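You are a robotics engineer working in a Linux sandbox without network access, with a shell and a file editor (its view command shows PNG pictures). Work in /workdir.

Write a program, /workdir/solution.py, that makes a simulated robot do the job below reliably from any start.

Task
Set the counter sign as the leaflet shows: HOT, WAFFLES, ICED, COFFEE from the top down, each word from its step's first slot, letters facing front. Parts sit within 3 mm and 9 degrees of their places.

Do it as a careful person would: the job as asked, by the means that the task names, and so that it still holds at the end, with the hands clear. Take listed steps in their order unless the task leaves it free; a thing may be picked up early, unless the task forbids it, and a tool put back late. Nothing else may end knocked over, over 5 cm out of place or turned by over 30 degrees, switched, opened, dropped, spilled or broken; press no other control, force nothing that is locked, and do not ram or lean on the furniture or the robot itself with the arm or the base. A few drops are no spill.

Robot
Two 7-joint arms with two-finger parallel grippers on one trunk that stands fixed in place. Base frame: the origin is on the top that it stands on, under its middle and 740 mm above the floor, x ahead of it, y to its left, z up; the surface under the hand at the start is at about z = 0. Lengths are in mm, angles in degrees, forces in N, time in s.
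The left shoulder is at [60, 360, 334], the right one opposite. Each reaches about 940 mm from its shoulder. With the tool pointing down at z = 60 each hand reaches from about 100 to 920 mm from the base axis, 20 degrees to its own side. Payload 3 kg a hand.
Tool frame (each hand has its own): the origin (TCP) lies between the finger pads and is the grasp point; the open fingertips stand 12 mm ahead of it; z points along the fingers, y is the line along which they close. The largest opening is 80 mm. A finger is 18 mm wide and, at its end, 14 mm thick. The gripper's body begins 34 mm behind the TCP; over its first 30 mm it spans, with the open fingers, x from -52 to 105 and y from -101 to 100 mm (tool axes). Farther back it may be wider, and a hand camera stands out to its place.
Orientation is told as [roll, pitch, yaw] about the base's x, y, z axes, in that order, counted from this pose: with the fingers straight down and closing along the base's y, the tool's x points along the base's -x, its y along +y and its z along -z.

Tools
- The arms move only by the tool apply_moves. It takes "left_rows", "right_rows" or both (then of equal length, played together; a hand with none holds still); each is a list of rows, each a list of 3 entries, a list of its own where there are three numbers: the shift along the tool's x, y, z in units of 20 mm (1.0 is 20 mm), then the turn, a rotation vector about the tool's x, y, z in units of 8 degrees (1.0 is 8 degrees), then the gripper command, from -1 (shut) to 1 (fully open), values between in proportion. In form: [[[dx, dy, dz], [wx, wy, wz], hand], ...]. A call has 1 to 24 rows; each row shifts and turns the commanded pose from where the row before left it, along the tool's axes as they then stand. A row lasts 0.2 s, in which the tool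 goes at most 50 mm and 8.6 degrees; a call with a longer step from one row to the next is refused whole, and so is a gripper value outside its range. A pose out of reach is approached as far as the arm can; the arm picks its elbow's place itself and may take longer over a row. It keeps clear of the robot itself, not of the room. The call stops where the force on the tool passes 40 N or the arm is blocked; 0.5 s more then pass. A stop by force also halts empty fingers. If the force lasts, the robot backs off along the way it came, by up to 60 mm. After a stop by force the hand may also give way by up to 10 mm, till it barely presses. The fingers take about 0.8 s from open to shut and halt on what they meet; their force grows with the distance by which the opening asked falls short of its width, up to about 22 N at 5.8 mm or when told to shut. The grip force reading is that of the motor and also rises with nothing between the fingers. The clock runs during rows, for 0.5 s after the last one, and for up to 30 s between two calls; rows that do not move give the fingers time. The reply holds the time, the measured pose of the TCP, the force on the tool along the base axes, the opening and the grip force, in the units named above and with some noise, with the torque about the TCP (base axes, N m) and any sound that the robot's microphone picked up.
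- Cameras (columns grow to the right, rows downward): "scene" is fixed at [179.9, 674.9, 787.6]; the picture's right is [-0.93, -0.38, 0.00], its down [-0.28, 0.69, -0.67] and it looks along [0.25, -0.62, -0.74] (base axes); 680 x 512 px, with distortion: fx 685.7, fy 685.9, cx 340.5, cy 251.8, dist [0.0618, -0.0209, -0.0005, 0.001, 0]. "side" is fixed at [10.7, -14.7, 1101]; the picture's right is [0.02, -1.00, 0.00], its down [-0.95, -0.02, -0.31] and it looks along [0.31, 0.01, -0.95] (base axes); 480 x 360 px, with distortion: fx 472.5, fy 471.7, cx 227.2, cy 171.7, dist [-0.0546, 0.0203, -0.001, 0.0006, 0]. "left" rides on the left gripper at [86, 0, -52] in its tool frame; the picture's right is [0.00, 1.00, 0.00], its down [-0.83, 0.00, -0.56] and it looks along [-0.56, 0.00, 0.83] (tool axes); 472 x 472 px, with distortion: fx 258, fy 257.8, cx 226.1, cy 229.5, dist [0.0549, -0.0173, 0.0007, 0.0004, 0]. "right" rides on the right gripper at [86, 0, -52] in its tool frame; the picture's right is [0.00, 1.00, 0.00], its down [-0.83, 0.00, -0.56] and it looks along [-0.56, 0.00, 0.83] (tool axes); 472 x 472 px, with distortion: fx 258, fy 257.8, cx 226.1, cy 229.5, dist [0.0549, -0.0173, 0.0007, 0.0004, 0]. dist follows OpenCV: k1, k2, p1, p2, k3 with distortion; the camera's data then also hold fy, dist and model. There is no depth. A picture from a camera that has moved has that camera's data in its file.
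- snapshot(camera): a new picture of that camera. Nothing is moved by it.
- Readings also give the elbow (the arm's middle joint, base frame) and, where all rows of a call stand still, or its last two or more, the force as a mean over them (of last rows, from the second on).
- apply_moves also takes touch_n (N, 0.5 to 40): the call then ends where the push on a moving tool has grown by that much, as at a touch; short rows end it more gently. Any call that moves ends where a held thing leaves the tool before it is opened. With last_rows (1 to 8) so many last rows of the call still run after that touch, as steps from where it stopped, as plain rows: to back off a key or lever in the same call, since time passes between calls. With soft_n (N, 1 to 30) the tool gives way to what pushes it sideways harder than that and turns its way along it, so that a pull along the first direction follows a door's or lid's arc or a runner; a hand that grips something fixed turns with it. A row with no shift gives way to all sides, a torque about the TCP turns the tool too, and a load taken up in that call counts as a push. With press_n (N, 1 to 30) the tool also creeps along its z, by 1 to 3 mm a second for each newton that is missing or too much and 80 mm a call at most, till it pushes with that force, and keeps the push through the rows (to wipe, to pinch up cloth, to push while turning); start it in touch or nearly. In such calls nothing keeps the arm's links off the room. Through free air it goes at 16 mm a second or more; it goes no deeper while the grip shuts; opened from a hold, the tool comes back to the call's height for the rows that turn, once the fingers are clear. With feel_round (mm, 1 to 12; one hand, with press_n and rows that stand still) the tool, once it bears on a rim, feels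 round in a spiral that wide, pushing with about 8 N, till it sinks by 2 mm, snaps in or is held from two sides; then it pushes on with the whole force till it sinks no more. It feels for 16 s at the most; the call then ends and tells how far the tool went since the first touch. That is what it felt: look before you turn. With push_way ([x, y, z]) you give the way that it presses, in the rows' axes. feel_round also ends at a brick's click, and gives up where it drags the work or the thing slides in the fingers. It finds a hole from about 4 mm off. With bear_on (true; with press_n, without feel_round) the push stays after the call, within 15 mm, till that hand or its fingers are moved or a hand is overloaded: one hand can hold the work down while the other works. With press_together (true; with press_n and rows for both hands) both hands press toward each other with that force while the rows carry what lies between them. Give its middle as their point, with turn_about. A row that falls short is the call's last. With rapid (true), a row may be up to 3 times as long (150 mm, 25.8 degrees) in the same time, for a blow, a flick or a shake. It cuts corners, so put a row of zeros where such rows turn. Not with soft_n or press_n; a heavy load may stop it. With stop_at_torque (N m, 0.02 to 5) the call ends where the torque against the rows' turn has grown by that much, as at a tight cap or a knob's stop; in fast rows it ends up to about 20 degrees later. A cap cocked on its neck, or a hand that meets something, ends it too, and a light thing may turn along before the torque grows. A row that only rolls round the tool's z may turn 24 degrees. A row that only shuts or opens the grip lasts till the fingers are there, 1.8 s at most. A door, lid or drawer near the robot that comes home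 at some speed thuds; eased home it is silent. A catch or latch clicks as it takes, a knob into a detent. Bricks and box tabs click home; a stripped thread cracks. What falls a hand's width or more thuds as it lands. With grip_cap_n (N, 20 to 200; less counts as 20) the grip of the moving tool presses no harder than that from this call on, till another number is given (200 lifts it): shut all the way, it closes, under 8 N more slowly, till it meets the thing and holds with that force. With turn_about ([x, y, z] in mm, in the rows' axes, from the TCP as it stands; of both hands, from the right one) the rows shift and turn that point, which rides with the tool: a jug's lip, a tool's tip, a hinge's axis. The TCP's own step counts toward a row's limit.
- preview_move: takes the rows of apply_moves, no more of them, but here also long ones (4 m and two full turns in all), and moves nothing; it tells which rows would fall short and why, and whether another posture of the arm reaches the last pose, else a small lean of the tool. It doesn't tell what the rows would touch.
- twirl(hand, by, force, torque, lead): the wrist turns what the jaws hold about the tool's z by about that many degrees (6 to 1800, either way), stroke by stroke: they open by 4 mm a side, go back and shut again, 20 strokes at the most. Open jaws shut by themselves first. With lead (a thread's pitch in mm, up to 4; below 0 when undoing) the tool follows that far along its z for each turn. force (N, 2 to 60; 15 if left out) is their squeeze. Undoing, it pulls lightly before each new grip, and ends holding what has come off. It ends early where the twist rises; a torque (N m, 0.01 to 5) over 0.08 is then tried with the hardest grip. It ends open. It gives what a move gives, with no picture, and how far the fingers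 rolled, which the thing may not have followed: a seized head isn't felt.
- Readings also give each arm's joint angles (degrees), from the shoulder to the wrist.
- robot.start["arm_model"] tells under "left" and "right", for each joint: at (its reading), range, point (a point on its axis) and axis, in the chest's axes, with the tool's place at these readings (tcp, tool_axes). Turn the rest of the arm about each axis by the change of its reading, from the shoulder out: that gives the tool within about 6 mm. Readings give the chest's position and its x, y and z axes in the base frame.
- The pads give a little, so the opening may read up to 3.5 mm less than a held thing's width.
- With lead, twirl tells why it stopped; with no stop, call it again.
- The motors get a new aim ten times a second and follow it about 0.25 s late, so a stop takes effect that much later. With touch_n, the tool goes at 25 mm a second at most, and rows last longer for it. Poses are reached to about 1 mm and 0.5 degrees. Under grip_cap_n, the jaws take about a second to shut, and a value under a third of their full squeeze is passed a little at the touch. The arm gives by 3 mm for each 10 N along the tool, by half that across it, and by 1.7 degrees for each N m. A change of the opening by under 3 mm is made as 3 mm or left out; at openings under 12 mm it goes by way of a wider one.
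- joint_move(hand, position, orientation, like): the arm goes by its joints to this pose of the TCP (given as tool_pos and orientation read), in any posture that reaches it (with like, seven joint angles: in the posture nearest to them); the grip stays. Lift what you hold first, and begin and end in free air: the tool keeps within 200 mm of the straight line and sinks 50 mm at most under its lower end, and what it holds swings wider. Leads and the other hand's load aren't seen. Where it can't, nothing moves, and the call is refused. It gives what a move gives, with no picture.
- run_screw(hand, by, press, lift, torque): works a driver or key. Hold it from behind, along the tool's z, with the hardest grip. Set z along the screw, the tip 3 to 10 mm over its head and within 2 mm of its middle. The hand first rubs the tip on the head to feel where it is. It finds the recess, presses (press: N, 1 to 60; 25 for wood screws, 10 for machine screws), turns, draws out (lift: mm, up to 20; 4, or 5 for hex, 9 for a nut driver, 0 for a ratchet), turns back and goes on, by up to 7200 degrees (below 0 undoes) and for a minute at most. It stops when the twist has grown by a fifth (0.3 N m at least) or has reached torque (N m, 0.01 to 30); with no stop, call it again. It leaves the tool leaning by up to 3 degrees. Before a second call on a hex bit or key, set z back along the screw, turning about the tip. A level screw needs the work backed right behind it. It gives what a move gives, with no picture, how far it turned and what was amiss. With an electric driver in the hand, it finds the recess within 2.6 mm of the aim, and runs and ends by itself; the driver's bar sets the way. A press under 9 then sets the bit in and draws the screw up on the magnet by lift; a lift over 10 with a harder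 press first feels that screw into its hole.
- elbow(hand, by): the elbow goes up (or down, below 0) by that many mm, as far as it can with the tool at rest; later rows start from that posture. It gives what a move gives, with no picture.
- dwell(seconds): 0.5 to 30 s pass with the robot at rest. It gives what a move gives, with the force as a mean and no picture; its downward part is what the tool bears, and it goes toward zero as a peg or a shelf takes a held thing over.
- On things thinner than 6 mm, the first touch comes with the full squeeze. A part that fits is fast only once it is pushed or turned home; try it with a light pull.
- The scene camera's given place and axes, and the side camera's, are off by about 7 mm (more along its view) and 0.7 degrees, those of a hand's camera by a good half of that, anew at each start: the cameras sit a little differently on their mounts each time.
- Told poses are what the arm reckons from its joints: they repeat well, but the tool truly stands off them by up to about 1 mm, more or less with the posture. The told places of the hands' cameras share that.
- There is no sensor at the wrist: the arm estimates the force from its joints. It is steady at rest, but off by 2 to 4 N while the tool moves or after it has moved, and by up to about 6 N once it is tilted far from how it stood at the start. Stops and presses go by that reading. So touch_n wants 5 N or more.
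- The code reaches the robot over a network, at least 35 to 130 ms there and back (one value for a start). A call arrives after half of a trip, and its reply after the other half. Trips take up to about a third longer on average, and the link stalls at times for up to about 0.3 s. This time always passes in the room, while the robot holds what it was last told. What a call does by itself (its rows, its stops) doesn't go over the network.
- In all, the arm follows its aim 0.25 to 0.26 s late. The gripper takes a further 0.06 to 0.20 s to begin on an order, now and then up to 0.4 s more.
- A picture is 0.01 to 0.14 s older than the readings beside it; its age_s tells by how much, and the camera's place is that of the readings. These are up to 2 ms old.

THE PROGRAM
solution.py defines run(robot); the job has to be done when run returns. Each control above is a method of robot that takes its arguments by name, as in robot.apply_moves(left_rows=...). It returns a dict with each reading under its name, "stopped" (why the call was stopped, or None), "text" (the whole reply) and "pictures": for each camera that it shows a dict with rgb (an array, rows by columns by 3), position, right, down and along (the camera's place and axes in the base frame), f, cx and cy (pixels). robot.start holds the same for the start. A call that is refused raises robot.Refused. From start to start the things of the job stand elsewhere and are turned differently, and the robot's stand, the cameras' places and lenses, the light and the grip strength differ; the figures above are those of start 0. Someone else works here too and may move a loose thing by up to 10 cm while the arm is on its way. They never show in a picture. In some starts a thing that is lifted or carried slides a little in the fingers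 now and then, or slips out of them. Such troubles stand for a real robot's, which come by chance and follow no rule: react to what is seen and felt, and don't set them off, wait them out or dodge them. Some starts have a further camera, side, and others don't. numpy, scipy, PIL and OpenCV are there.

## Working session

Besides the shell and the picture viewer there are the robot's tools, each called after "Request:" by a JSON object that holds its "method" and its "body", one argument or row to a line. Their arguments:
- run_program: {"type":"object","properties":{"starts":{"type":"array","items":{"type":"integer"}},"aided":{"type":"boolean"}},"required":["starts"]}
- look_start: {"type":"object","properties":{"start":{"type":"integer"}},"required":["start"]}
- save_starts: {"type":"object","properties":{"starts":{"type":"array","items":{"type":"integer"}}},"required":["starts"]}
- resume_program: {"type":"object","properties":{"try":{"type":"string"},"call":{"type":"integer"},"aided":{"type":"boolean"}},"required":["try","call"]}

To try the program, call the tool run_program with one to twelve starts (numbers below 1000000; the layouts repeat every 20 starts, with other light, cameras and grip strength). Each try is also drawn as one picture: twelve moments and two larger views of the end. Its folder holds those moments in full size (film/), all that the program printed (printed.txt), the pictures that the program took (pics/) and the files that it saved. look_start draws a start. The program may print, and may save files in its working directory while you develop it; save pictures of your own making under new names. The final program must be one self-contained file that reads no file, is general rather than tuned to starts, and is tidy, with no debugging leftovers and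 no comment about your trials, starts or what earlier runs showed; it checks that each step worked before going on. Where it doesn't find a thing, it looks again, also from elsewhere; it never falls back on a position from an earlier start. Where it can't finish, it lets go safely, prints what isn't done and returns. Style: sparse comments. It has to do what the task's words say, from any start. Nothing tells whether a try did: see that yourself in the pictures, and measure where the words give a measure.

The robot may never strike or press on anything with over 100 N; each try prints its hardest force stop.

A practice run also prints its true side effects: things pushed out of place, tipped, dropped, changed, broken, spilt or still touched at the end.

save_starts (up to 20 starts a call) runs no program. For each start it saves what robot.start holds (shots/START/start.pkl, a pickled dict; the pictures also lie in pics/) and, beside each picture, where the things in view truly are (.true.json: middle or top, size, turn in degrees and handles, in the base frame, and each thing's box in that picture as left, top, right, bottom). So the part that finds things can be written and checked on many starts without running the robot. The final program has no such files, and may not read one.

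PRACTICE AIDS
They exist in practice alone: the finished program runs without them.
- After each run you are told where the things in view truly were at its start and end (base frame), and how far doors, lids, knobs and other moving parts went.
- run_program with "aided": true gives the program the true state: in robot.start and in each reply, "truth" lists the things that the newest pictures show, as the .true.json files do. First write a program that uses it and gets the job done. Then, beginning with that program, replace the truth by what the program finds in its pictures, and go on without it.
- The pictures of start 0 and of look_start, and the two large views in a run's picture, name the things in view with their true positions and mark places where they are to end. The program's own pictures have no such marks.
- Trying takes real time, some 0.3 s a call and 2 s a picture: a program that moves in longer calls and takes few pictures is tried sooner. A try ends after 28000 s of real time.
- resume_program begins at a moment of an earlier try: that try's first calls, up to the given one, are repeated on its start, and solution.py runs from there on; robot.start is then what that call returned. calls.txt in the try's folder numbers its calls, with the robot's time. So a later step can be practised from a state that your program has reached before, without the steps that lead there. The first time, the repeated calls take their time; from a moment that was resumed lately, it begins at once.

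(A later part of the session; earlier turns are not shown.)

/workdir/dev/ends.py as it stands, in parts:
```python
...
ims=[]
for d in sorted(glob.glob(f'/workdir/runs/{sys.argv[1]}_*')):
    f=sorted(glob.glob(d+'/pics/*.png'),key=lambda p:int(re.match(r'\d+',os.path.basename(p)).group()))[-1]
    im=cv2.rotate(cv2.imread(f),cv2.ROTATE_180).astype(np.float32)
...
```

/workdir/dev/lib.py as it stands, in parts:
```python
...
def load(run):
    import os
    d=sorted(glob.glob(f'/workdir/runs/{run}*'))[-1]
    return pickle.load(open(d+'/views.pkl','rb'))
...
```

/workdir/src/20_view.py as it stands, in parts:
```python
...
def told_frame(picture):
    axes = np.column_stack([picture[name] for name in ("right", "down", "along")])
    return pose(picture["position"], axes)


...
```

View /workdir/view/ends.png

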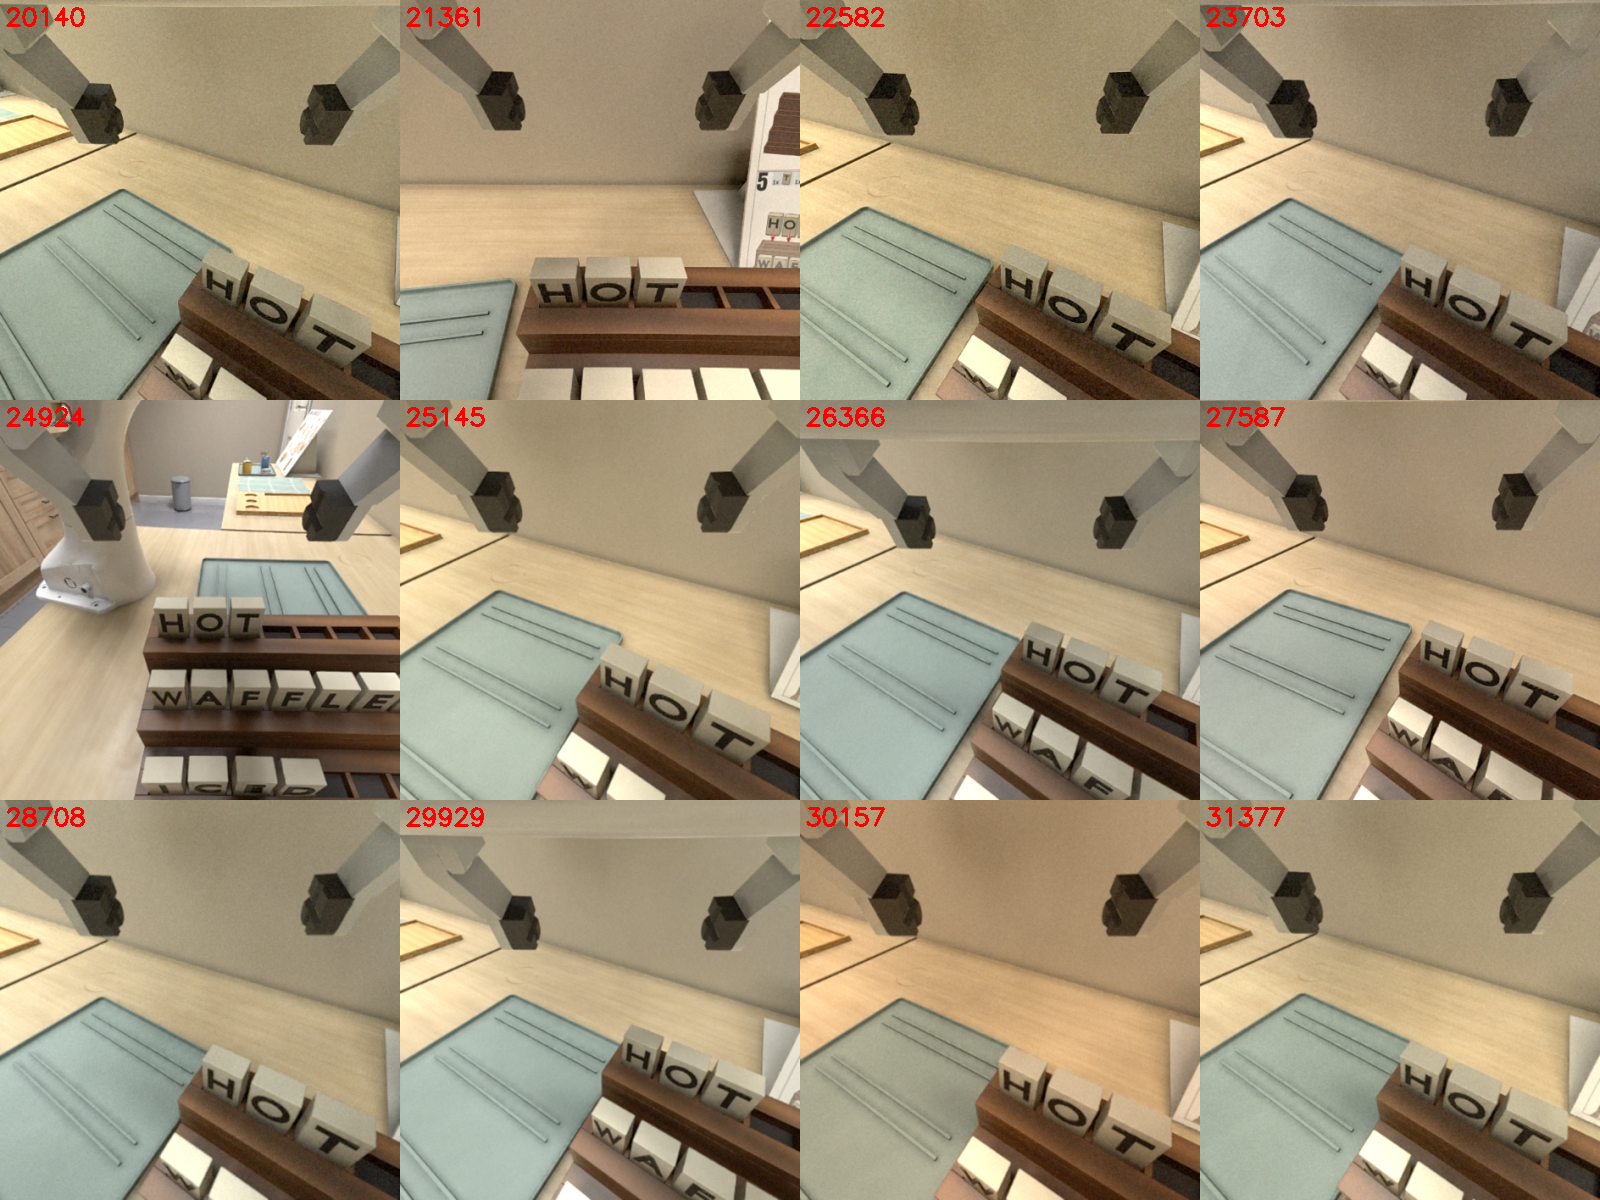

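```bash
cd /workdir; cat > dev/words.py <<'E'
import sys,glob,cv2,numpy as np,json,re,os
rows=[]
for d in sorted(glob.glob(f'/workdir/runs/{sys.argv[1]}_*')):
    ims=[]
    for f in sorted(glob.glob(d+'/pics/*.png'),key=lambda p:int(re.match(r'\d+',os.path.basename(p)).group())):
        n=int(re.match(r'\d+',os.path.basename(f)).group()); j=json.load(open(f[:-3]+'json'))
        j=j.get('camera',j)
        if n>150 and abs(abs(j['along'][2])-.827)>.025 and j['position'][2]>185: ims.append(f)
    out=[]
    for f in ims[-4:-1]:
        im=cv2.rotate(cv2.imread(f),cv2.ROTATE_180).astype(np.float32)
        im=(255*np.clip(im/np.percentile(im,99),0,1)**.75).astype(np.uint8)[100:]
        out.append(cv2.resize(im,(320,252),interpolation=cv2.INTER_AREA))
    while len(out)<3: out.append(np.zeros((252,320,3),np.uint8))
    r=np.hstack(out); cv2.putText(r,d.split('start')[1]+' (%d)'%len(ims),(5,22),0,.7,(0,0,255),2); rows.append(r)
while len(rows)%2: rows.append(rows[0]*0)
cv2.imwrite('/workdir/view/words.png',np.vstack([np.hstack(rows[i:i+2]) for i in range(0,len(rows),2)]))
ims=[]
for d in sorted(glob.glob(f'/workdir/runs/{sys.argv[1]}_*')):
    im=cv2.imread(d+'/film.png')[400:600,960:1280].astype(np.float32)
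    f=sorted(glob.glob(d+'/film/*'))
    im=cv2.imread(f[-1]) if f else im
    im=im.astype(np.float32); h,w=im.shape[:2]; im=im[int(h*.25):int(h*.9),int(w*.25):int(w*.75)]
    im=(255*np.clip(im/np.percentile(im,99),0,1)**.75).astype(np.uint8)
    im=cv2.resize(im,(440,430),interpolation=cv2.INTER_CUBIC); cv2.putText(im,d.split('start')[1],(5,25),0,.8,(0,0,255),2); ims.append(im)
while len(ims)%4: ims.append(ims[0]*0)
cv2.imwrite('/workdir/view/last.png',np.vstack([np.hstack(ims[i:i+4]) for i in range(0,len(ims),4)]))
E
ls runs/038_start20140/film; python3 dev/words.py 038
```

```text
00_0s.png
01_34s.png
02_68s.png
03_92s.png
04_134s.png
05_187s.png
06_262s.png
07_366s.png
08_504s.png
09_592s.png
10_694s.png
11_779s.png
```

View /workdir/view/words.png

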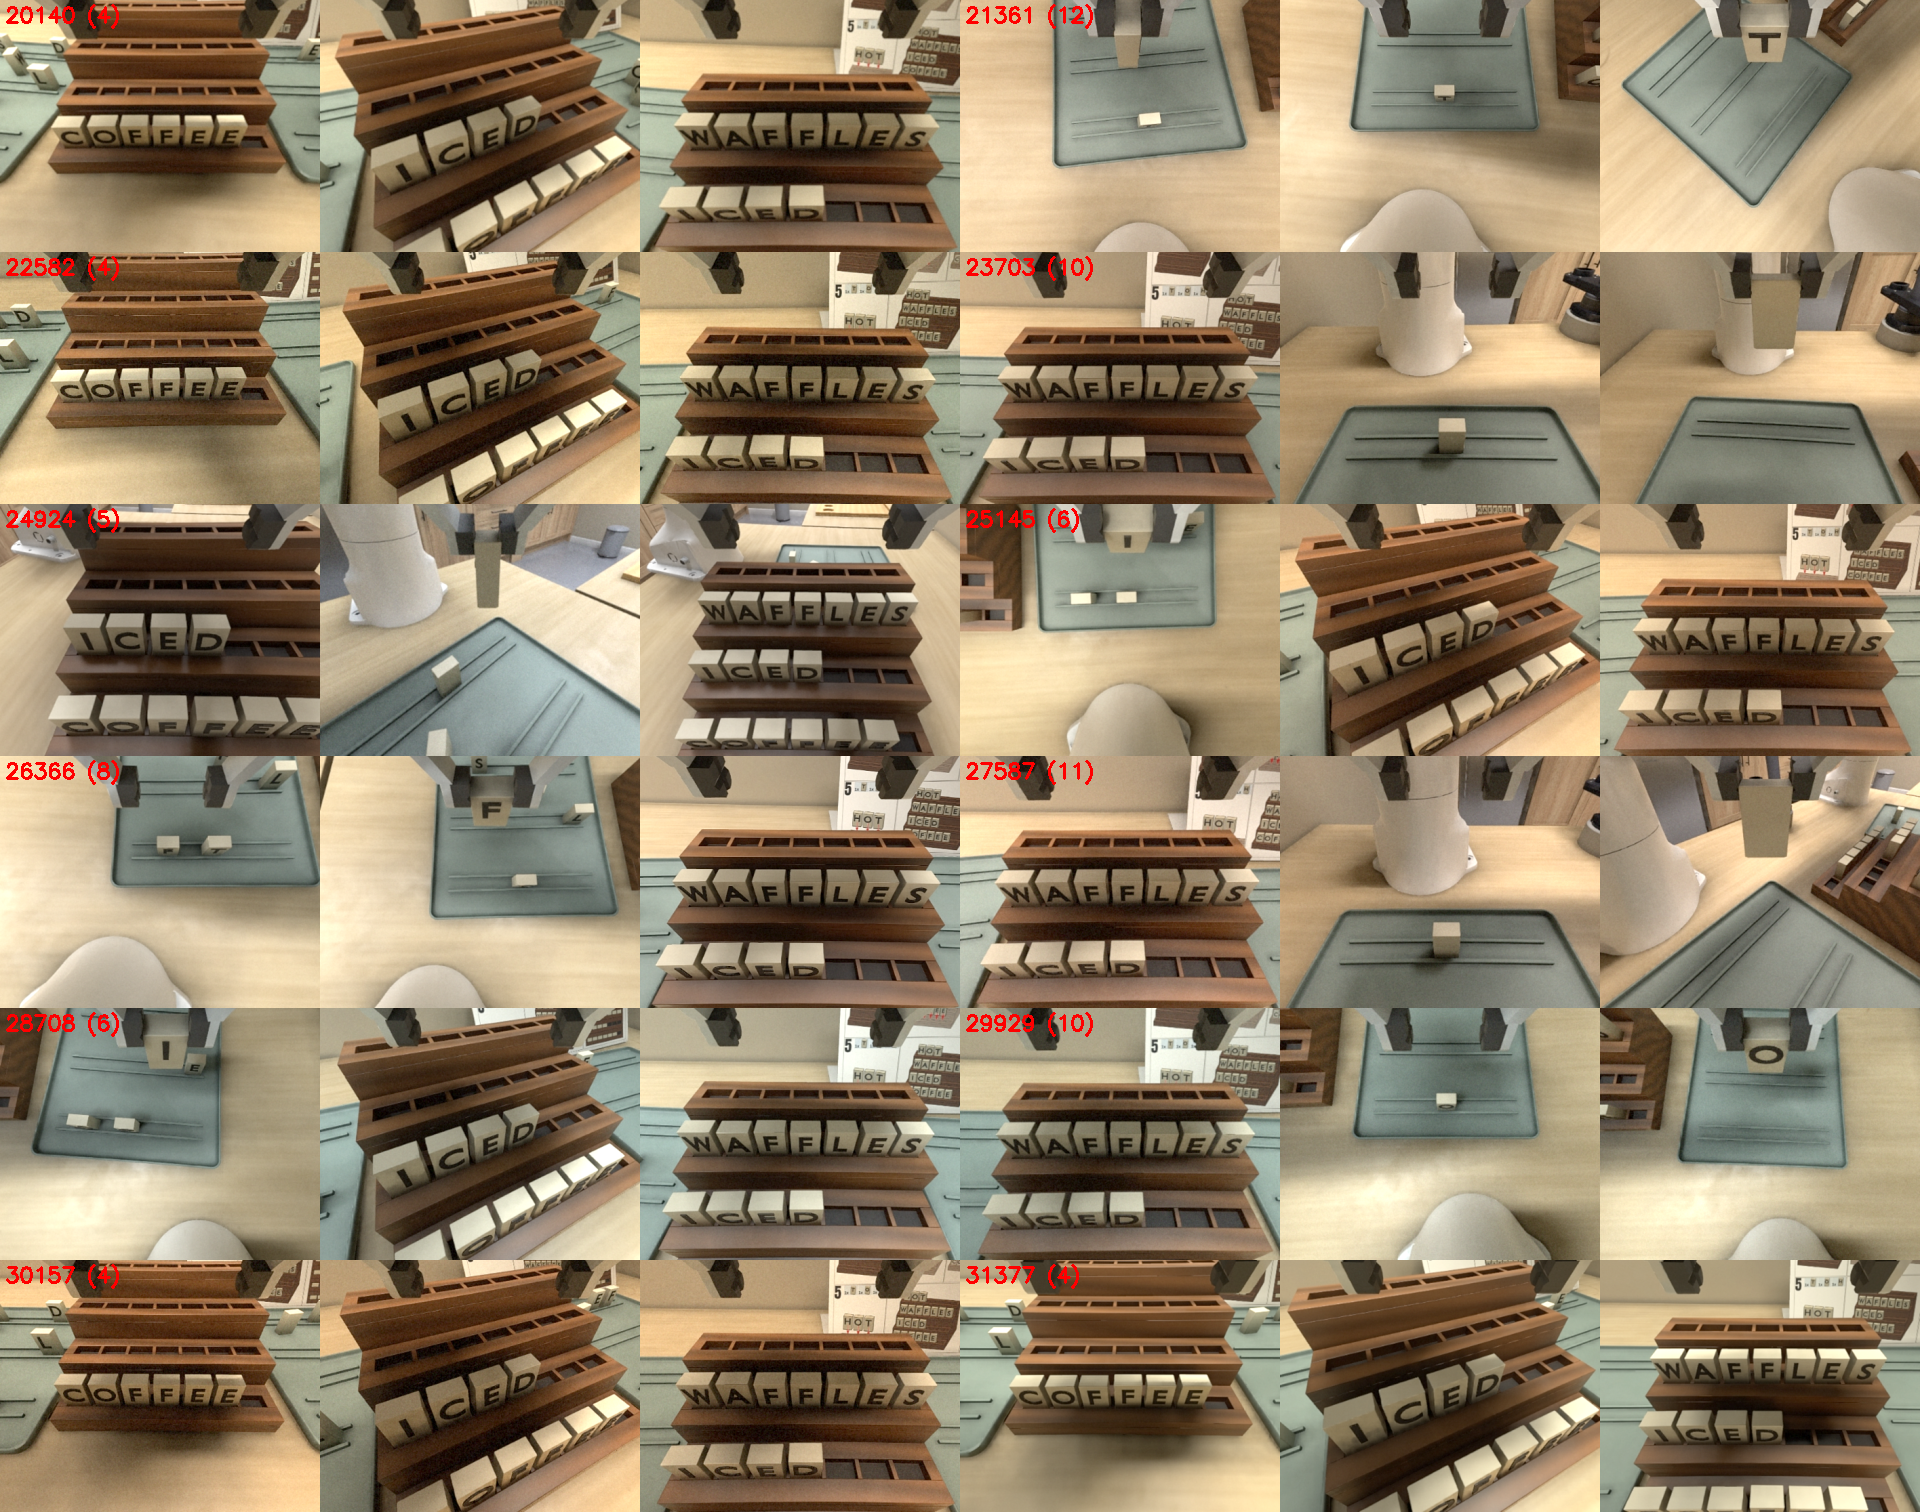

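View /workdir/view/last.png

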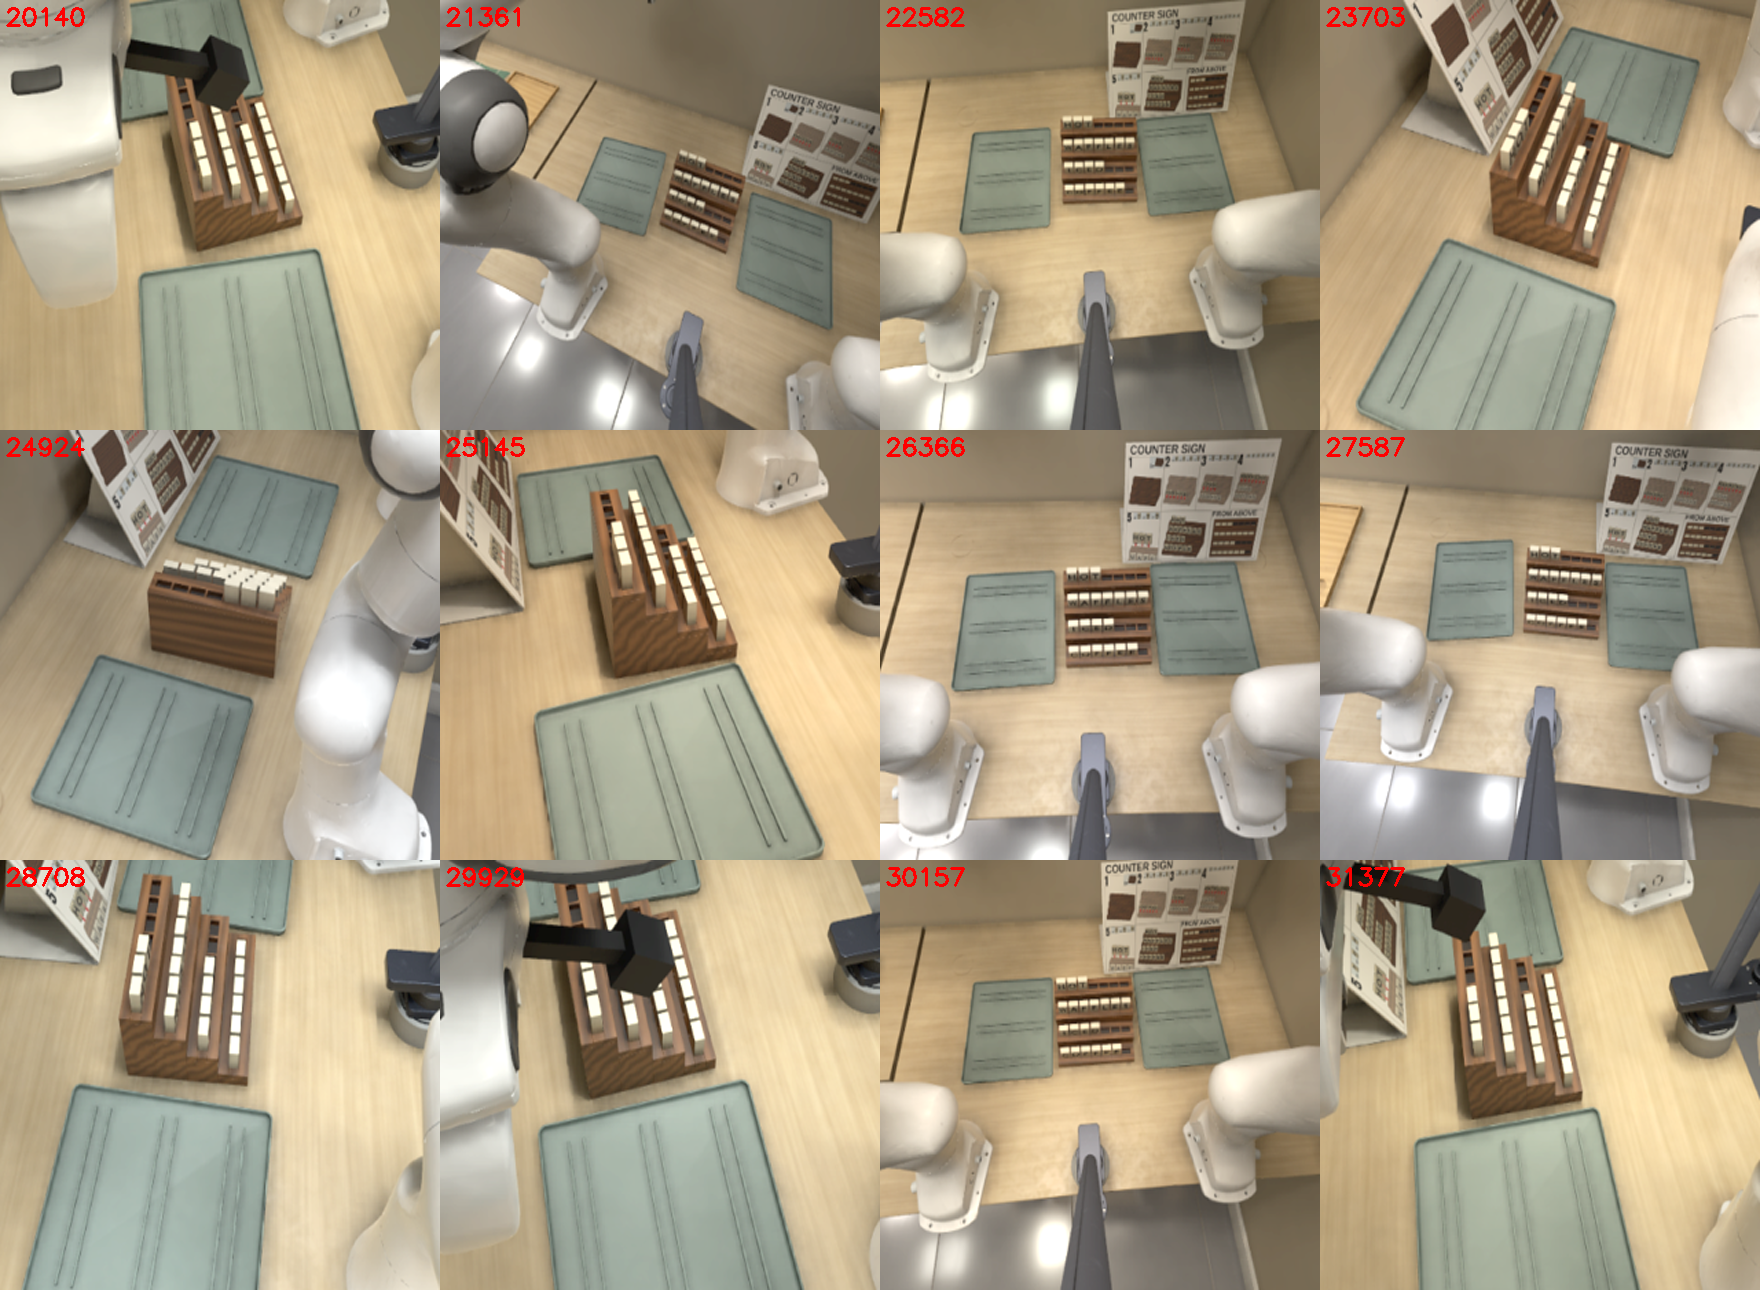

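Request:
{"method": "run_program", "body": {
  "starts": [40210,41431,42652,43873,44094,45315,46536,47757,48978,49199]
}}

```text
start 40210: the program ran to its end; ended at 816 s after 569 calls; force stops 0; side effects: none; picture: runs/039_start40210/film.png
truly, at the start (base frame, mm): sign stand middle [373.0, -39.0, 64.0], turned -89.0 degrees; letter c tile middle [268.0, 177.0, 26.0], turned -90.0 degrees; letter o tile middle [268.0, -313.0, 26.0], turned -90.0 degrees; letter f tile middle [367.0, 327.0, 26.0], turned -90.0 degrees; letter f tile middle [267.0, 297.0, 26.0], turned -90.0 degrees; letter e tile middle [468.0, 237.0, 26.0], turned -90.0 degrees; letter e tile middle [368.0, -403.0, 26.0], turned -90.0 degrees; letter i tile middle [268.0, -373.0, 26.0], turned -90.0 degrees; letter c tile middle [368.0, -223.0, 26.0], turned -90.0 degrees; letter e tile middle [468.0, -313.0, 26.0], turned -90.0 degrees; letter d tile middle [468.0, 177.0, 26.0], turned -90.0 degrees; letter w tile middle [422.0, 193.0, 26.0], turned 29.0 degrees; letter a tile middle [268.0, -253.0, 26.0], turned -90.0 degrees; letter f tile middle [430.0, -304.0, 26.0], turned 165.0 degrees; letter f tile middle [468.0, -373.0, 26.0], turned -90.0 degrees; letter l tile middle [368.0, 147.0, 26.0], turned -90.0 degrees
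truly, at the end (base frame, mm): sign stand middle [374.0, -38.0, 64.0], turned -89.0 degrees; letter c tile middle [350.0, 24.0, 72.0], turned -89.0 degrees; letter o tile middle [304.0, 23.0, 38.0], turned -89.0 degrees; letter f tile middle [304.0, -8.0, 38.0], turned -89.0 degrees; letter f tile middle [396.0, -7.0, 106.0], turned -89.0 degrees; letter e tile middle [305.0, -101.0, 38.0], turned -89.0 degrees; letter e tile middle [305.0, -70.0, 38.0], turned -89.0 degrees; letter i tile middle [350.0, 54.0, 72.0], turned -89.0 degrees; letter c tile middle [303.0, 54.0, 38.0], turned -89.0 degrees; letter e tile middle [397.0, -100.0, 106.0], turned -89.0 degrees; letter d tile middle [351.0, -38.0, 72.0], turned -89.0 degrees; letter w tile middle [395.0, 55.0, 106.0], turned -89.0 degrees; letter a tile middle [395.0, 24.0, 106.0], turned -89.0 degrees; letter f tile middle [304.0, -39.0, 38.0], turned -89.0 degrees; letter f tile middle [396.0, -38.0, 106.0], turned -89.0 degrees; letter l tile middle [397.0, -69.0, 106.0], turned -90.0 degrees
COFFEE is set.
ICED is set.
WAFFLES is set.
HOT is set.

start 41431: the program ran to its end; ended at 760 s after 542 calls; force stops 0; side effects: none; picture: runs/039_start41431/film.png
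truly, at the start (base frame, mm): sign stand middle [368.0, -38.0, 64.0], turned -90.0 degrees; letter c tile middle [273.0, 202.0, 26.0], turned -89.0 degrees; letter o tile middle [268.0, -313.0, 26.0], turned -90.0 degrees; letter f tile middle [370.0, 354.0, 26.0], turned -89.0 degrees; letter f tile middle [271.0, 322.0, 26.0], turned -89.0 degrees; letter e tile middle [472.0, 266.0, 26.0], turned -89.0 degrees; letter e tile middle [368.0, -403.0, 26.0], turned -90.0 degrees; letter i tile middle [268.0, -373.0, 26.0], turned -90.0 degrees; letter c tile middle [368.0, -223.0, 26.0], turned -90.0 degrees; letter e tile middle [430.0, -332.0, 26.0], turned -5.0 degrees; letter d tile middle [473.0, 206.0, 26.0], turned -89.0 degrees; letter w tile middle [427.0, 270.0, 26.0], turned 18.0 degrees; letter a tile middle [268.0, -253.0, 26.0], turned -90.0 degrees; letter f tile middle [468.0, -253.0, 26.0], turned -90.0 degrees; letter f tile middle [468.0, -373.0, 26.0], turned -90.0 degrees; letter l tile middle [374.0, 174.0, 26.0], turned -89.0 degrees
truly, at the end (base frame, mm): sign stand middle [369.0, -37.0, 64.0], turned -90.0 degrees; letter c tile middle [346.0, 25.0, 72.0], turned -91.0 degrees; letter o tile middle [301.0, 25.0, 38.0], turned -90.0 degrees; letter f tile middle [300.0, -6.0, 38.0], turned -90.0 degrees; letter f tile middle [392.0, -6.0, 106.0], turned -91.0 degrees; letter e tile middle [391.0, -100.0, 106.0], turned -91.0 degrees; letter e tile middle [299.0, -68.0, 38.0], turned -90.0 degrees; letter i tile middle [346.0, 56.0, 72.0], turned -90.0 degrees; letter c tile middle [300.0, 56.0, 38.0], turned -91.0 degrees; letter e tile middle [346.0, -6.0, 72.0], turned -90.0 degrees; letter d tile middle [346.0, -37.0, 72.0],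 turned -91.0 degrees; letter w tile middle [393.0, 55.0, 106.0], turned -90.0 degrees; letter a tile middle [392.0, 24.0, 106.0], turned -90.0 degrees; letter f tile middle [299.0, -37.0, 38.0], turned -90.0 degrees; letter f tile middle [391.0, -37.0, 106.0], turned -91.0 degrees; letter l tile middle [391.0, -69.0, 106.0], turned -91.0 degrees
COFFEE is set.
ICED is set.
WAFFLES is set.
HOT is set.

start 42652: the program ran to its end; ended at 799 s after 569 calls; force stops 0; side effects: none; picture: runs/039_start42652/film.png
truly, at the start (base frame, mm): sign stand middle [389.0, 57.0, 64.0], turned -88.0 degrees; letter c tile middle [271.0, 290.0, 26.0], turned -92.0 degrees; letter o tile middle [247.0, -213.0, 26.0], turned -91.0 degrees; letter f tile middle [375.0, 437.0, 26.0], turned -92.0 degrees; letter f tile middle [274.0, 410.0, 26.0], turned -92.0 degrees; letter e tile middle [473.0, 345.0, 26.0], turned -92.0 degrees; letter e tile middle [345.0, -304.0, 26.0], turned -91.0 degrees; letter i tile middle [246.0, -273.0, 26.0], turned -91.0 degrees; letter c tile middle [348.0, -124.0, 26.0], turned -91.0 degrees; letter e tile middle [447.0, -215.0, 26.0], turned -91.0 degrees; letter d tile middle [471.0, 285.0, 26.0], turned -92.0 degrees; letter w tile middle [408.0, 295.0, 26.0], turned 152.0 degrees; letter a tile middle [247.0, -153.0, 26.0], turned -91.0 degrees; letter f tile middle [447.0, -155.0, 26.0], turned -91.0 degrees; letter f tile middle [446.0, -275.0, 26.0], turned -91.0 degrees; letter l tile middle [370.0, 257.0, 26.0], turned -92.0 degrees
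truly, at the end (base frame, mm): sign stand middle [390.0, 58.0, 64.0], turned -89.0 degrees; letter c tile middle [365.0, 119.0, 72.0], turned -88.0 degrees; letter o tile middle [320.0, 117.0, 38.0], turned -88.0 degrees; letter f tile middle [321.0, 86.0, 38.0], turned -88.0 degrees; letter f tile middle [413.0, 58.0, 106.0], turned -89.0 degrees; letter e tile middle [367.0, 88.0, 72.0], turned -88.0 degrees; letter e tile middle [415.0, -4.0, 106.0], turned -89.0 degrees; letter i tile middle [365.0, 150.0, 72.0], turned -88.0 degrees; letter c tile middle [318.0, 149.0, 38.0], turned -89.0 degrees; letter e tile middle [323.0, -6.0, 38.0], turned -89.0 degrees; letter d tile middle [367.0, 57.0, 72.0], turned -89.0 degrees; letter w tile middle [411.0, 151.0, 106.0], turned -88.0 degrees; letter a tile middle [412.0, 120.0, 106.0], turned -88.0 degrees; letter f tile middle [412.0, 89.0, 106.0], turned -89.0 degrees; letter f tile middle [321.0, 56.0, 38.0], turned -89.0 degrees; letter l tile middle [414.0, 27.0, 106.0], turned -88.0 degrees
COFFEE is set.
ICED is set.
WAFFLES is set.
HOT is set.

start 43873: the program ran to its end; ended at 822 s after 582 calls; force stops 0; side effects: none; picture: runs/039_start43873/film.png
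truly, at the start (base frame, mm): sign stand middle [401.0, -37.0, 64.0], turned -93.0 degrees; letter c tile middle [248.0, 198.0, 26.0], turned -87.0 degrees; letter o tile middle [235.0, -317.0, 26.0], turned -92.0 degrees; letter f tile middle [340.0, 353.0, 26.0], turned -87.0 degrees; letter f tile middle [241.0, 318.0, 26.0], turned -87.0 degrees; letter e tile middle [444.0, 269.0, 26.0], turned -87.0 degrees; letter e tile middle [331.0, -412.0, 26.0], turned -92.0 degrees; letter i tile middle [233.0, -377.0, 26.0], turned -92.0 degrees; letter c tile middle [339.0, -232.0, 26.0], turned -92.0 degrees; letter e tile middle [435.0, -326.0, 26.0], turned -92.0 degrees; letter d tile middle [448.0, 209.0, 26.0], turned -87.0 degrees; letter w tile middle [318.0, 289.0, 26.0], turned 61.0 degrees; letter a tile middle [238.0, -258.0, 26.0], turned -92.0 degrees; letter f tile middle [438.0, -266.0, 26.0], turned -92.0 degrees; letter f tile middle [432.0, -386.0, 26.0], turned -92.0 degrees; letter l tile middle [349.0, 174.0, 26.0], turned -87.0 degrees
truly, at the end (base frame, mm): sign stand middle [402.0, -37.0, 64.0], turned -93.0 degrees; letter c tile middle [338.0, 60.0, 38.0], turned -93.0 degrees; letter o tile middle [474.0, 21.0, 140.0], turned -93.0 degrees; letter f tile middle [426.0, -7.0, 106.0], turned -93.0 degrees; letter f tile middle [424.0, -38.0, 106.0], turned -94.0 degrees; letter e tile middle [380.0, -4.0, 72.0], turned -94.0 degrees; letter e tile middle [421.0, -100.0, 106.0], turned -94.0 degrees; letter i tile middle [384.0, 57.0, 72.0], turned -93.0 degrees; letter c tile middle [382.0, 26.0, 72.0], turned -93.0 degrees; letter e tile middle [329.0, -94.0, 38.0], turned -93.0 degrees; letter d tile middle [379.0, -35.0, 72.0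], turned -93.0 degrees; letter w tile middle [429.0, 55.0, 106.0], turned -94.0 degrees; letter a tile middle [428.0, 24.0, 106.0], turned -93.0 degrees; letter f tile middle [333.0, -32.0, 38.0], turned -93.0 degrees; letter f tile middle [334.0, -2.0, 38.0], turned -93.0 degrees; letter l tile middle [422.0, -69.0, 106.0], turned -94.0 degrees
COFFEE is set.
ICED is set.
WAFFLES is set.
HOT is set.

start 44094: the program ran to its end; ended at 1109 s after 733 calls; force stops 0; side effects: none; picture: runs/039_start44094/film.png
truly, at the start (base frame, mm): sign stand middle [289.0, -35.0, 64.0], turned -89.0 degrees; letter c tile middle [225.0, 183.0, 26.0], turned -92.0 degrees; letter o tile middle [218.0, -313.0, 26.0], turned -90.0 degrees; letter f tile middle [330.0, 330.0, 26.0], turned -92.0 degrees; letter f tile middle [229.0, 303.0, 26.0], turned -92.0 degrees; letter e tile middle [427.0, 237.0, 26.0], turned -92.0 degrees; letter e tile middle [318.0, -403.0, 26.0], turned -90.0 degrees; letter i tile middle [218.0, -373.0, 26.0], turned -90.0 degrees; letter c tile middle [318.0, -223.0, 26.0], turned -90.0 degrees; letter e tile middle [379.0, -364.0, 26.0], turned 131.0 degrees; letter d tile middle [425.0, 177.0, 26.0], turned -92.0 degrees; letter w tile middle [294.0, 214.0, 26.0], turned 160.0 degrees; letter a tile middle [218.0, -253.0, 26.0], turned -90.0 degrees; letter f tile middle [418.0, -253.0, 26.0], turned -90.0 degrees; letter f tile middle [418.0, -373.0, 26.0], turned -90.0 degrees; letter l tile middle [324.0, 150.0, 26.0], turned -92.0 degrees
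truly, at the end (base frame, mm): sign stand middle [289.0, -35.0, 64.0], turned -89.0 degrees; letter c tile middle [217.0, 56.0, 38.0], turned -89.0 degrees; letter o tile middle [357.0, 28.0, 140.0], turned -89.0 degrees; letter f tile middle [219.0, -5.0, 38.0], turned -89.0 degrees; letter f tile middle [312.0, -34.0, 106.0], turned -89.0 degrees; letter e tile middle [221.0, -68.0, 38.0], turned -89.0 degrees; letter e tile middle [313.0, -96.0, 106.0], turned -89.0 degrees; letter i tile middle [263.0, 57.0, 72.0], turned -88.0 degrees; letter c tile middle [264.0, 26.0, 72.0], turned -88.0 degrees; letter e tile middle [265.0, -5.0, 72.0], turned -89.0 degrees; letter d tile middle [266.0, -35.0, 72.0], turned -89.0 degrees; letter w tile middle [309.0, 59.0, 106.0], turned -89.0 degrees; letter a tile middle [310.0, 28.0, 106.0], turned -89.0 degrees; letter f tile middle [311.0, -4.0, 106.0], turned -89.0 degrees; letter f tile middle [220.0, -37.0, 38.0], turned -89.0 degrees; letter l tile middle [313.0, -65.0, 106.0], turned -89.0 degrees
COFFEE is set.
ICED is set.
WAFFLES is set.
HOT is set.

start 45315: the program ran to its end; ended at 904 s after 605 calls; force stops 0; side effects: none; picture: runs/039_start45315/film.png
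truly, at the start (base frame, mm): sign stand middle [376.0, -40.0, 64.0], turned -89.0 degrees; letter c tile middle [272.0, 197.0, 26.0], turned -85.0 degrees; letter o tile middle [254.0, -312.0, 26.0], turned -89.0 degrees; letter f tile middle [359.0, 355.0, 26.0], turned -85.0 degrees; letter f tile middle [262.0, 317.0, 26.0], turned -85.0 degrees; letter e tile middle [466.0, 274.0, 26.0], turned -85.0 degrees; letter e tile middle [355.0, -401.0, 26.0], turned -89.0 degrees; letter i tile middle [255.0, -372.0, 26.0], turned -89.0 degrees; letter c tile middle [353.0, -221.0, 26.0], turned -89.0 degrees; letter e tile middle [482.0, -307.0, 26.0], turned 109.0 degrees; letter d tile middle [472.0, 215.0, 26.0], turned -85.0 degrees; letter w tile middle [428.0, 247.0, 26.0], turned -53.0 degrees; letter a tile middle [253.0, -252.0, 26.0], turned -89.0 degrees; letter f tile middle [429.0, -292.0, 26.0], turned -67.0 degrees; letter f tile middle [455.0, -370.0, 26.0], turned -89.0 degrees; letter l tile middle [375.0, 176.0, 26.0], turned -85.0 degrees
truly, at the end (base frame, mm): sign stand middle [377.0, -39.0, 64.0], turned -90.0 degrees; letter c tile middle [354.0, 22.0, 72.0], turned -90.0 degrees; letter o tile middle [446.0, 23.0, 140.0], turned -89.0 degrees; letter f tile middle [400.0, -8.0, 106.0], turned -89.0 degrees; letter f tile middle [400.0, -39.0, 106.0], turned -89.0 degrees; letter e tile middle [308.0, -71.0, 38.0], turned -90.0 degrees; letter e tile middle [354.0, -8.0, 72.0], turned -90.0 degrees; letter i tile middle [353.0, 54.0, 72.0], turned -90.0 degrees; letter c tile middle [308.0, 54.0, 38.0], turned -90.0 degrees; letter e tile middle [401.0, -101.0, 106.0], turned -90.0 degrees; letter d tile middle [354.0, -39.0, 72.0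], turned -90.0 degrees; letter w tile middle [399.0, 53.0, 106.0], turned -90.0 degrees; letter a tile middle [400.0, 22.0, 106.0], turned -90.0 degrees; letter f tile middle [308.0, -8.0, 38.0], turned -90.0 degrees; letter f tile middle [308.0, -40.0, 38.0], turned -90.0 degrees; letter l tile middle [400.0, -70.0, 106.0], turned -90.0 degrees
COFFEE is set.
ICED is set.
WAFFLES is set.
HOT is set.

start 46536: the program ran to its end; ended at 1043 s after 718 calls; force stops 0; side effects: none; picture: runs/039_start46536/film.png
truly, at the start (base frame, mm): sign stand middle [302.0, -35.0, 64.0], turned -90.0 degrees; letter c tile middle [187.0, 187.0, 26.0], turned -91.0 degrees; letter o tile middle [218.0, -313.0, 26.0], turned -90.0 degrees; letter f tile middle [290.0, 335.0, 26.0], turned -91.0 degrees; letter f tile middle [189.0, 307.0, 26.0], turned -91.0 degrees; letter e tile middle [388.0, 244.0, 26.0], turned -91.0 degrees; letter e tile middle [318.0, -403.0, 26.0], turned -90.0 degrees; letter i tile middle [218.0, -373.0, 26.0], turned -90.0 degrees; letter c tile middle [318.0, -223.0, 26.0], turned -90.0 degrees; letter e tile middle [418.0, -313.0, 26.0], turned -90.0 degrees; letter d tile middle [387.0, 184.0, 26.0], turned -91.0 degrees; letter w tile middle [335.0, 270.0, 26.0], turned 27.0 degrees; letter a tile middle [218.0, -253.0, 26.0], turned -90.0 degrees; letter f tile middle [381.0, -295.0, 26.0], turned 123.0 degrees; letter f tile middle [418.0, -373.0, 26.0], turned -90.0 degrees; letter l tile middle [287.0, 155.0, 26.0], turned -91.0 degrees
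truly, at the end (base frame, mm): sign stand middle [305.0, -35.0, 64.0], turned -90.0 degrees; letter c tile middle [235.0, 58.0, 38.0], turned -89.0 degrees; letter o tile middle [373.0, 26.0, 140.0], turned -90.0 degrees; letter f tile middle [235.0, -35.0, 38.0], turned -90.0 degrees; letter f tile middle [328.0, -35.0, 106.0], turned -90.0 degrees; letter e tile middle [235.0, -66.0, 38.0], turned -90.0 degrees; letter e tile middle [282.0, -4.0, 72.0], turned -90.0 degrees; letter i tile middle [281.0, 58.0, 72.0], turned -90.0 degrees; letter c tile middle [281.0, 27.0, 72.0], turned -90.0 degrees; letter e tile middle [327.0, -97.0, 106.0], turned -91.0 degrees; letter d tile middle [282.0, -35.0, 72.0], turned -90.0 degrees; letter w tile middle [328.0, 58.0, 106.0], turned -90.0 degrees; letter a tile middle [327.0, 26.0, 106.0], turned -90.0 degrees; letter f tile middle [235.0, -4.0, 38.0], turned -90.0 degrees; letter f tile middle [328.0, -4.0, 106.0], turned -90.0 degrees; letter l tile middle [327.0, -66.0, 106.0], turned -90.0 degrees
COFFEE is set.
ICED is set.
WAFFLES is set.
HOT is set.

start 47757: the program ran to its end; ended at 855 s after 585 calls; force stops 0; side effects: none; picture: runs/039_start47757/film.png
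truly, at the start (base frame, mm): sign stand middle [330.0, -34.0, 64.0], turned -90.0 degrees; letter c tile middle [268.0, 177.0, 26.0], turned -90.0 degrees; letter o tile middle [268.0, -313.0, 26.0], turned -90.0 degrees; letter f tile middle [368.0, 327.0, 26.0], turned -90.0 degrees; letter f tile middle [268.0, 297.0, 26.0], turned -90.0 degrees; letter e tile middle [468.0, 237.0, 26.0], turned -90.0 degrees; letter e tile middle [368.0, -403.0, 26.0], turned -90.0 degrees; letter i tile middle [268.0, -373.0, 26.0], turned -90.0 degrees; letter c tile middle [368.0, -223.0, 26.0], turned -90.0 degrees; letter e tile middle [469.0, -334.0, 26.0], turned -90.0 degrees; letter d tile middle [468.0, 177.0, 26.0], turned -90.0 degrees; letter w tile middle [428.0, 288.0, 26.0], turned -153.0 degrees; letter a tile middle [268.0, -253.0, 26.0], turned -90.0 degrees; letter f tile middle [430.0, -251.0, 26.0], turned 100.0 degrees; letter f tile middle [468.0, -373.0, 26.0], turned -90.0 degrees; letter l tile middle [368.0, 147.0, 26.0], turned -90.0 degrees
truly, at the end (base frame, mm): sign stand middle [332.0, -33.0, 64.0], turned -90.0 degrees; letter c tile middle [309.0, 29.0, 72.0], turned -91.0 degrees; letter o tile middle [401.0, 28.0, 140.0], turned -90.0 degrees; letter f tile middle [263.0, -2.0, 38.0], turned -90.0 degrees; letter f tile middle [262.0, -32.0, 38.0], turned -90.0 degrees; letter e tile middle [262.0, -95.0, 38.0], turned -90.0 degrees; letter e tile middle [262.0, -63.0, 38.0], turned -91.0 degrees; letter i tile middle [309.0, 60.0, 72.0], turned -90.0 degrees; letter c tile middle [263.0, 60.0, 38.0], turned -91.0 degrees; letter e tile middle [354.0, -95.0, 106.0], turned -91.0 degrees; letter d tile middle [309.0, -33.0, 72.0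], turned -90.0 degrees; letter w tile middle [355.0, 59.0, 106.0], turned -90.0 degrees; letter a tile middle [355.0, 28.0, 106.0], turned -90.0 degrees; letter f tile middle [355.0, -3.0, 106.0], turned -90.0 degrees; letter f tile middle [354.0, -33.0, 106.0], turned -91.0 degrees; letter l tile middle [355.0, -65.0, 106.0], turned -90.0 degrees
COFFEE is set.
ICED is set.
WAFFLES is set.
HOT is set.

start 48978: the program ran to its end; ended at 899 s after 614 calls; force stops 0; side effects: none; picture: runs/039_start48978/film.png
truly, at the start (base frame, mm): sign stand middle [301.0, -42.0, 64.0], turned -91.0 degrees; letter c tile middle [273.0, 181.0, 26.0], turned -90.0 degrees; letter o tile middle [268.0, -313.0, 26.0], turned -90.0 degrees; letter f tile middle [372.0, 331.0, 26.0], turned -90.0 degrees; letter f tile middle [273.0, 301.0, 26.0], turned -90.0 degrees; letter e tile middle [473.0, 242.0, 26.0], turned -90.0 degrees; letter e tile middle [368.0, -403.0, 26.0], turned -90.0 degrees; letter i tile middle [268.0, -373.0, 26.0], turned -90.0 degrees; letter c tile middle [368.0, -223.0, 26.0], turned -90.0 degrees; letter e tile middle [468.0, -313.0, 26.0], turned -90.0 degrees; letter d tile middle [473.0, 182.0, 26.0], turned -90.0 degrees; letter w tile middle [416.0, 182.0, 26.0], turned -32.0 degrees; letter a tile middle [268.0, -253.0, 26.0], turned -90.0 degrees; letter f tile middle [468.0, -253.0, 26.0], turned -90.0 degrees; letter f tile middle [468.0, -373.0, 26.0], turned -90.0 degrees; letter l tile middle [373.0, 151.0, 26.0], turned -90.0 degrees
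truly, at the end (base frame, mm): sign stand middle [303.0, -41.0, 64.0], turned -91.0 degrees; letter c tile middle [281.0, 21.0, 72.0], turned -91.0 degrees; letter o tile middle [373.0, 19.0, 140.0], turned -91.0 degrees; letter f tile middle [235.0, -8.0, 38.0], turned -91.0 degrees; letter f tile middle [234.0, -40.0, 38.0], turned -91.0 degrees; letter e tile middle [232.0, -102.0, 38.0], turned -91.0 degrees; letter e tile middle [233.0, -70.0, 38.0], turned -91.0 degrees; letter i tile middle [282.0, 53.0, 72.0], turned -91.0 degrees; letter c tile middle [236.0, 54.0, 38.0], turned -91.0 degrees; letter e tile middle [324.0, -103.0, 106.0], turned -91.0 degrees; letter d tile middle [280.0, -41.0, 72.0], turned -92.0 degrees; letter w tile middle [328.0, 51.0, 106.0], turned -91.0 degrees; letter a tile middle [327.0, 20.0, 106.0], turned -91.0 degrees; letter f tile middle [326.0, -42.0, 106.0], turned -91.0 degrees; letter f tile middle [326.0, -10.0, 106.0], turned -91.0 degrees; letter l tile middle [324.0, -73.0, 106.0], turned -92.0 degrees
COFFEE is set.
ICED is set.
WAFFLES is set.
HOT is set.

start 49199: the program ran to its end; ended at 834 s after 576 calls; force stops 0; side effects: none; picture: runs/039_start49199/film.png
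truly, at the start (base frame, mm): sign stand middle [368.0, 62.0, 64.0], turned -90.0 degrees; letter c tile middle [264.0, 275.0, 26.0], turned -90.0 degrees; letter o tile middle [268.0, -213.0, 26.0], turned -90.0 degrees; letter f tile middle [364.0, 425.0, 26.0], turned -90.0 degrees; letter f tile middle [264.0, 395.0, 26.0], turned -90.0 degrees; letter e tile middle [464.0, 336.0, 26.0], turned -90.0 degrees; letter e tile middle [368.0, -303.0, 26.0], turned -90.0 degrees; letter i tile middle [268.0, -273.0, 26.0], turned -90.0 degrees; letter c tile middle [368.0, -123.0, 26.0], turned -90.0 degrees; letter e tile middle [431.0, -242.0, 26.0], turned -10.0 degrees; letter d tile middle [464.0, 276.0, 26.0], turned -90.0 degrees; letter w tile middle [319.0, 313.0, 26.0], turned 27.0 degrees; letter a tile middle [268.0, -153.0, 26.0], turned -90.0 degrees; letter f tile middle [468.0, -273.0, 26.0], turned -90.0 degrees; letter l tile middle [364.0, 245.0, 26.0], turned -90.0 degrees; letter e tile middle [324.0, -269.0, 26.0], turned 126.0 degrees
truly, at the end (base frame, mm): sign stand middle [368.0, 62.0, 64.0], turned -90.0 degrees; letter c tile middle [345.0, 124.0, 72.0], turned -90.0 degrees; letter o tile middle [438.0, 124.0, 140.0], turned -90.0 degrees; letter f tile middle [299.0, 93.0, 38.0], turned -90.0 degrees; letter f tile middle [392.0, 62.0, 106.0], turned -90.0 degrees; letter e tile middle [345.0, 93.0, 72.0], turned -90.0 degrees; letter e tile middle [299.0, 31.0, 38.0], turned -90.0 degrees; letter i tile middle [345.0, 155.0, 72.0], turned -90.0 degrees; letter c tile middle [300.0, 155.0, 38.0], turned -90.0 degrees; letter e tile middle [299.0, 1.0, 38.0], turned -90.0 degrees; letter d tile middle [345.0, 62.0, 72.0], turned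 -90.0 degrees; letter w tile middle [391.0, 155.0, 106.0], turned -90.0 degrees; letter a tile middle [391.0, 124.0, 106.0], turned -90.0 degrees; letter f tile middle [391.0, 93.0, 106.0], turned -90.0 degrees; letter f tile middle [299.0, 63.0, 38.0], turned -90.0 degrees; letter l tile middle [392.0, 31.0, 106.0], turned -90.0 degrees
COFFEE is set.
ICED is set.
WAFFLES is set.
HOT is set.
```

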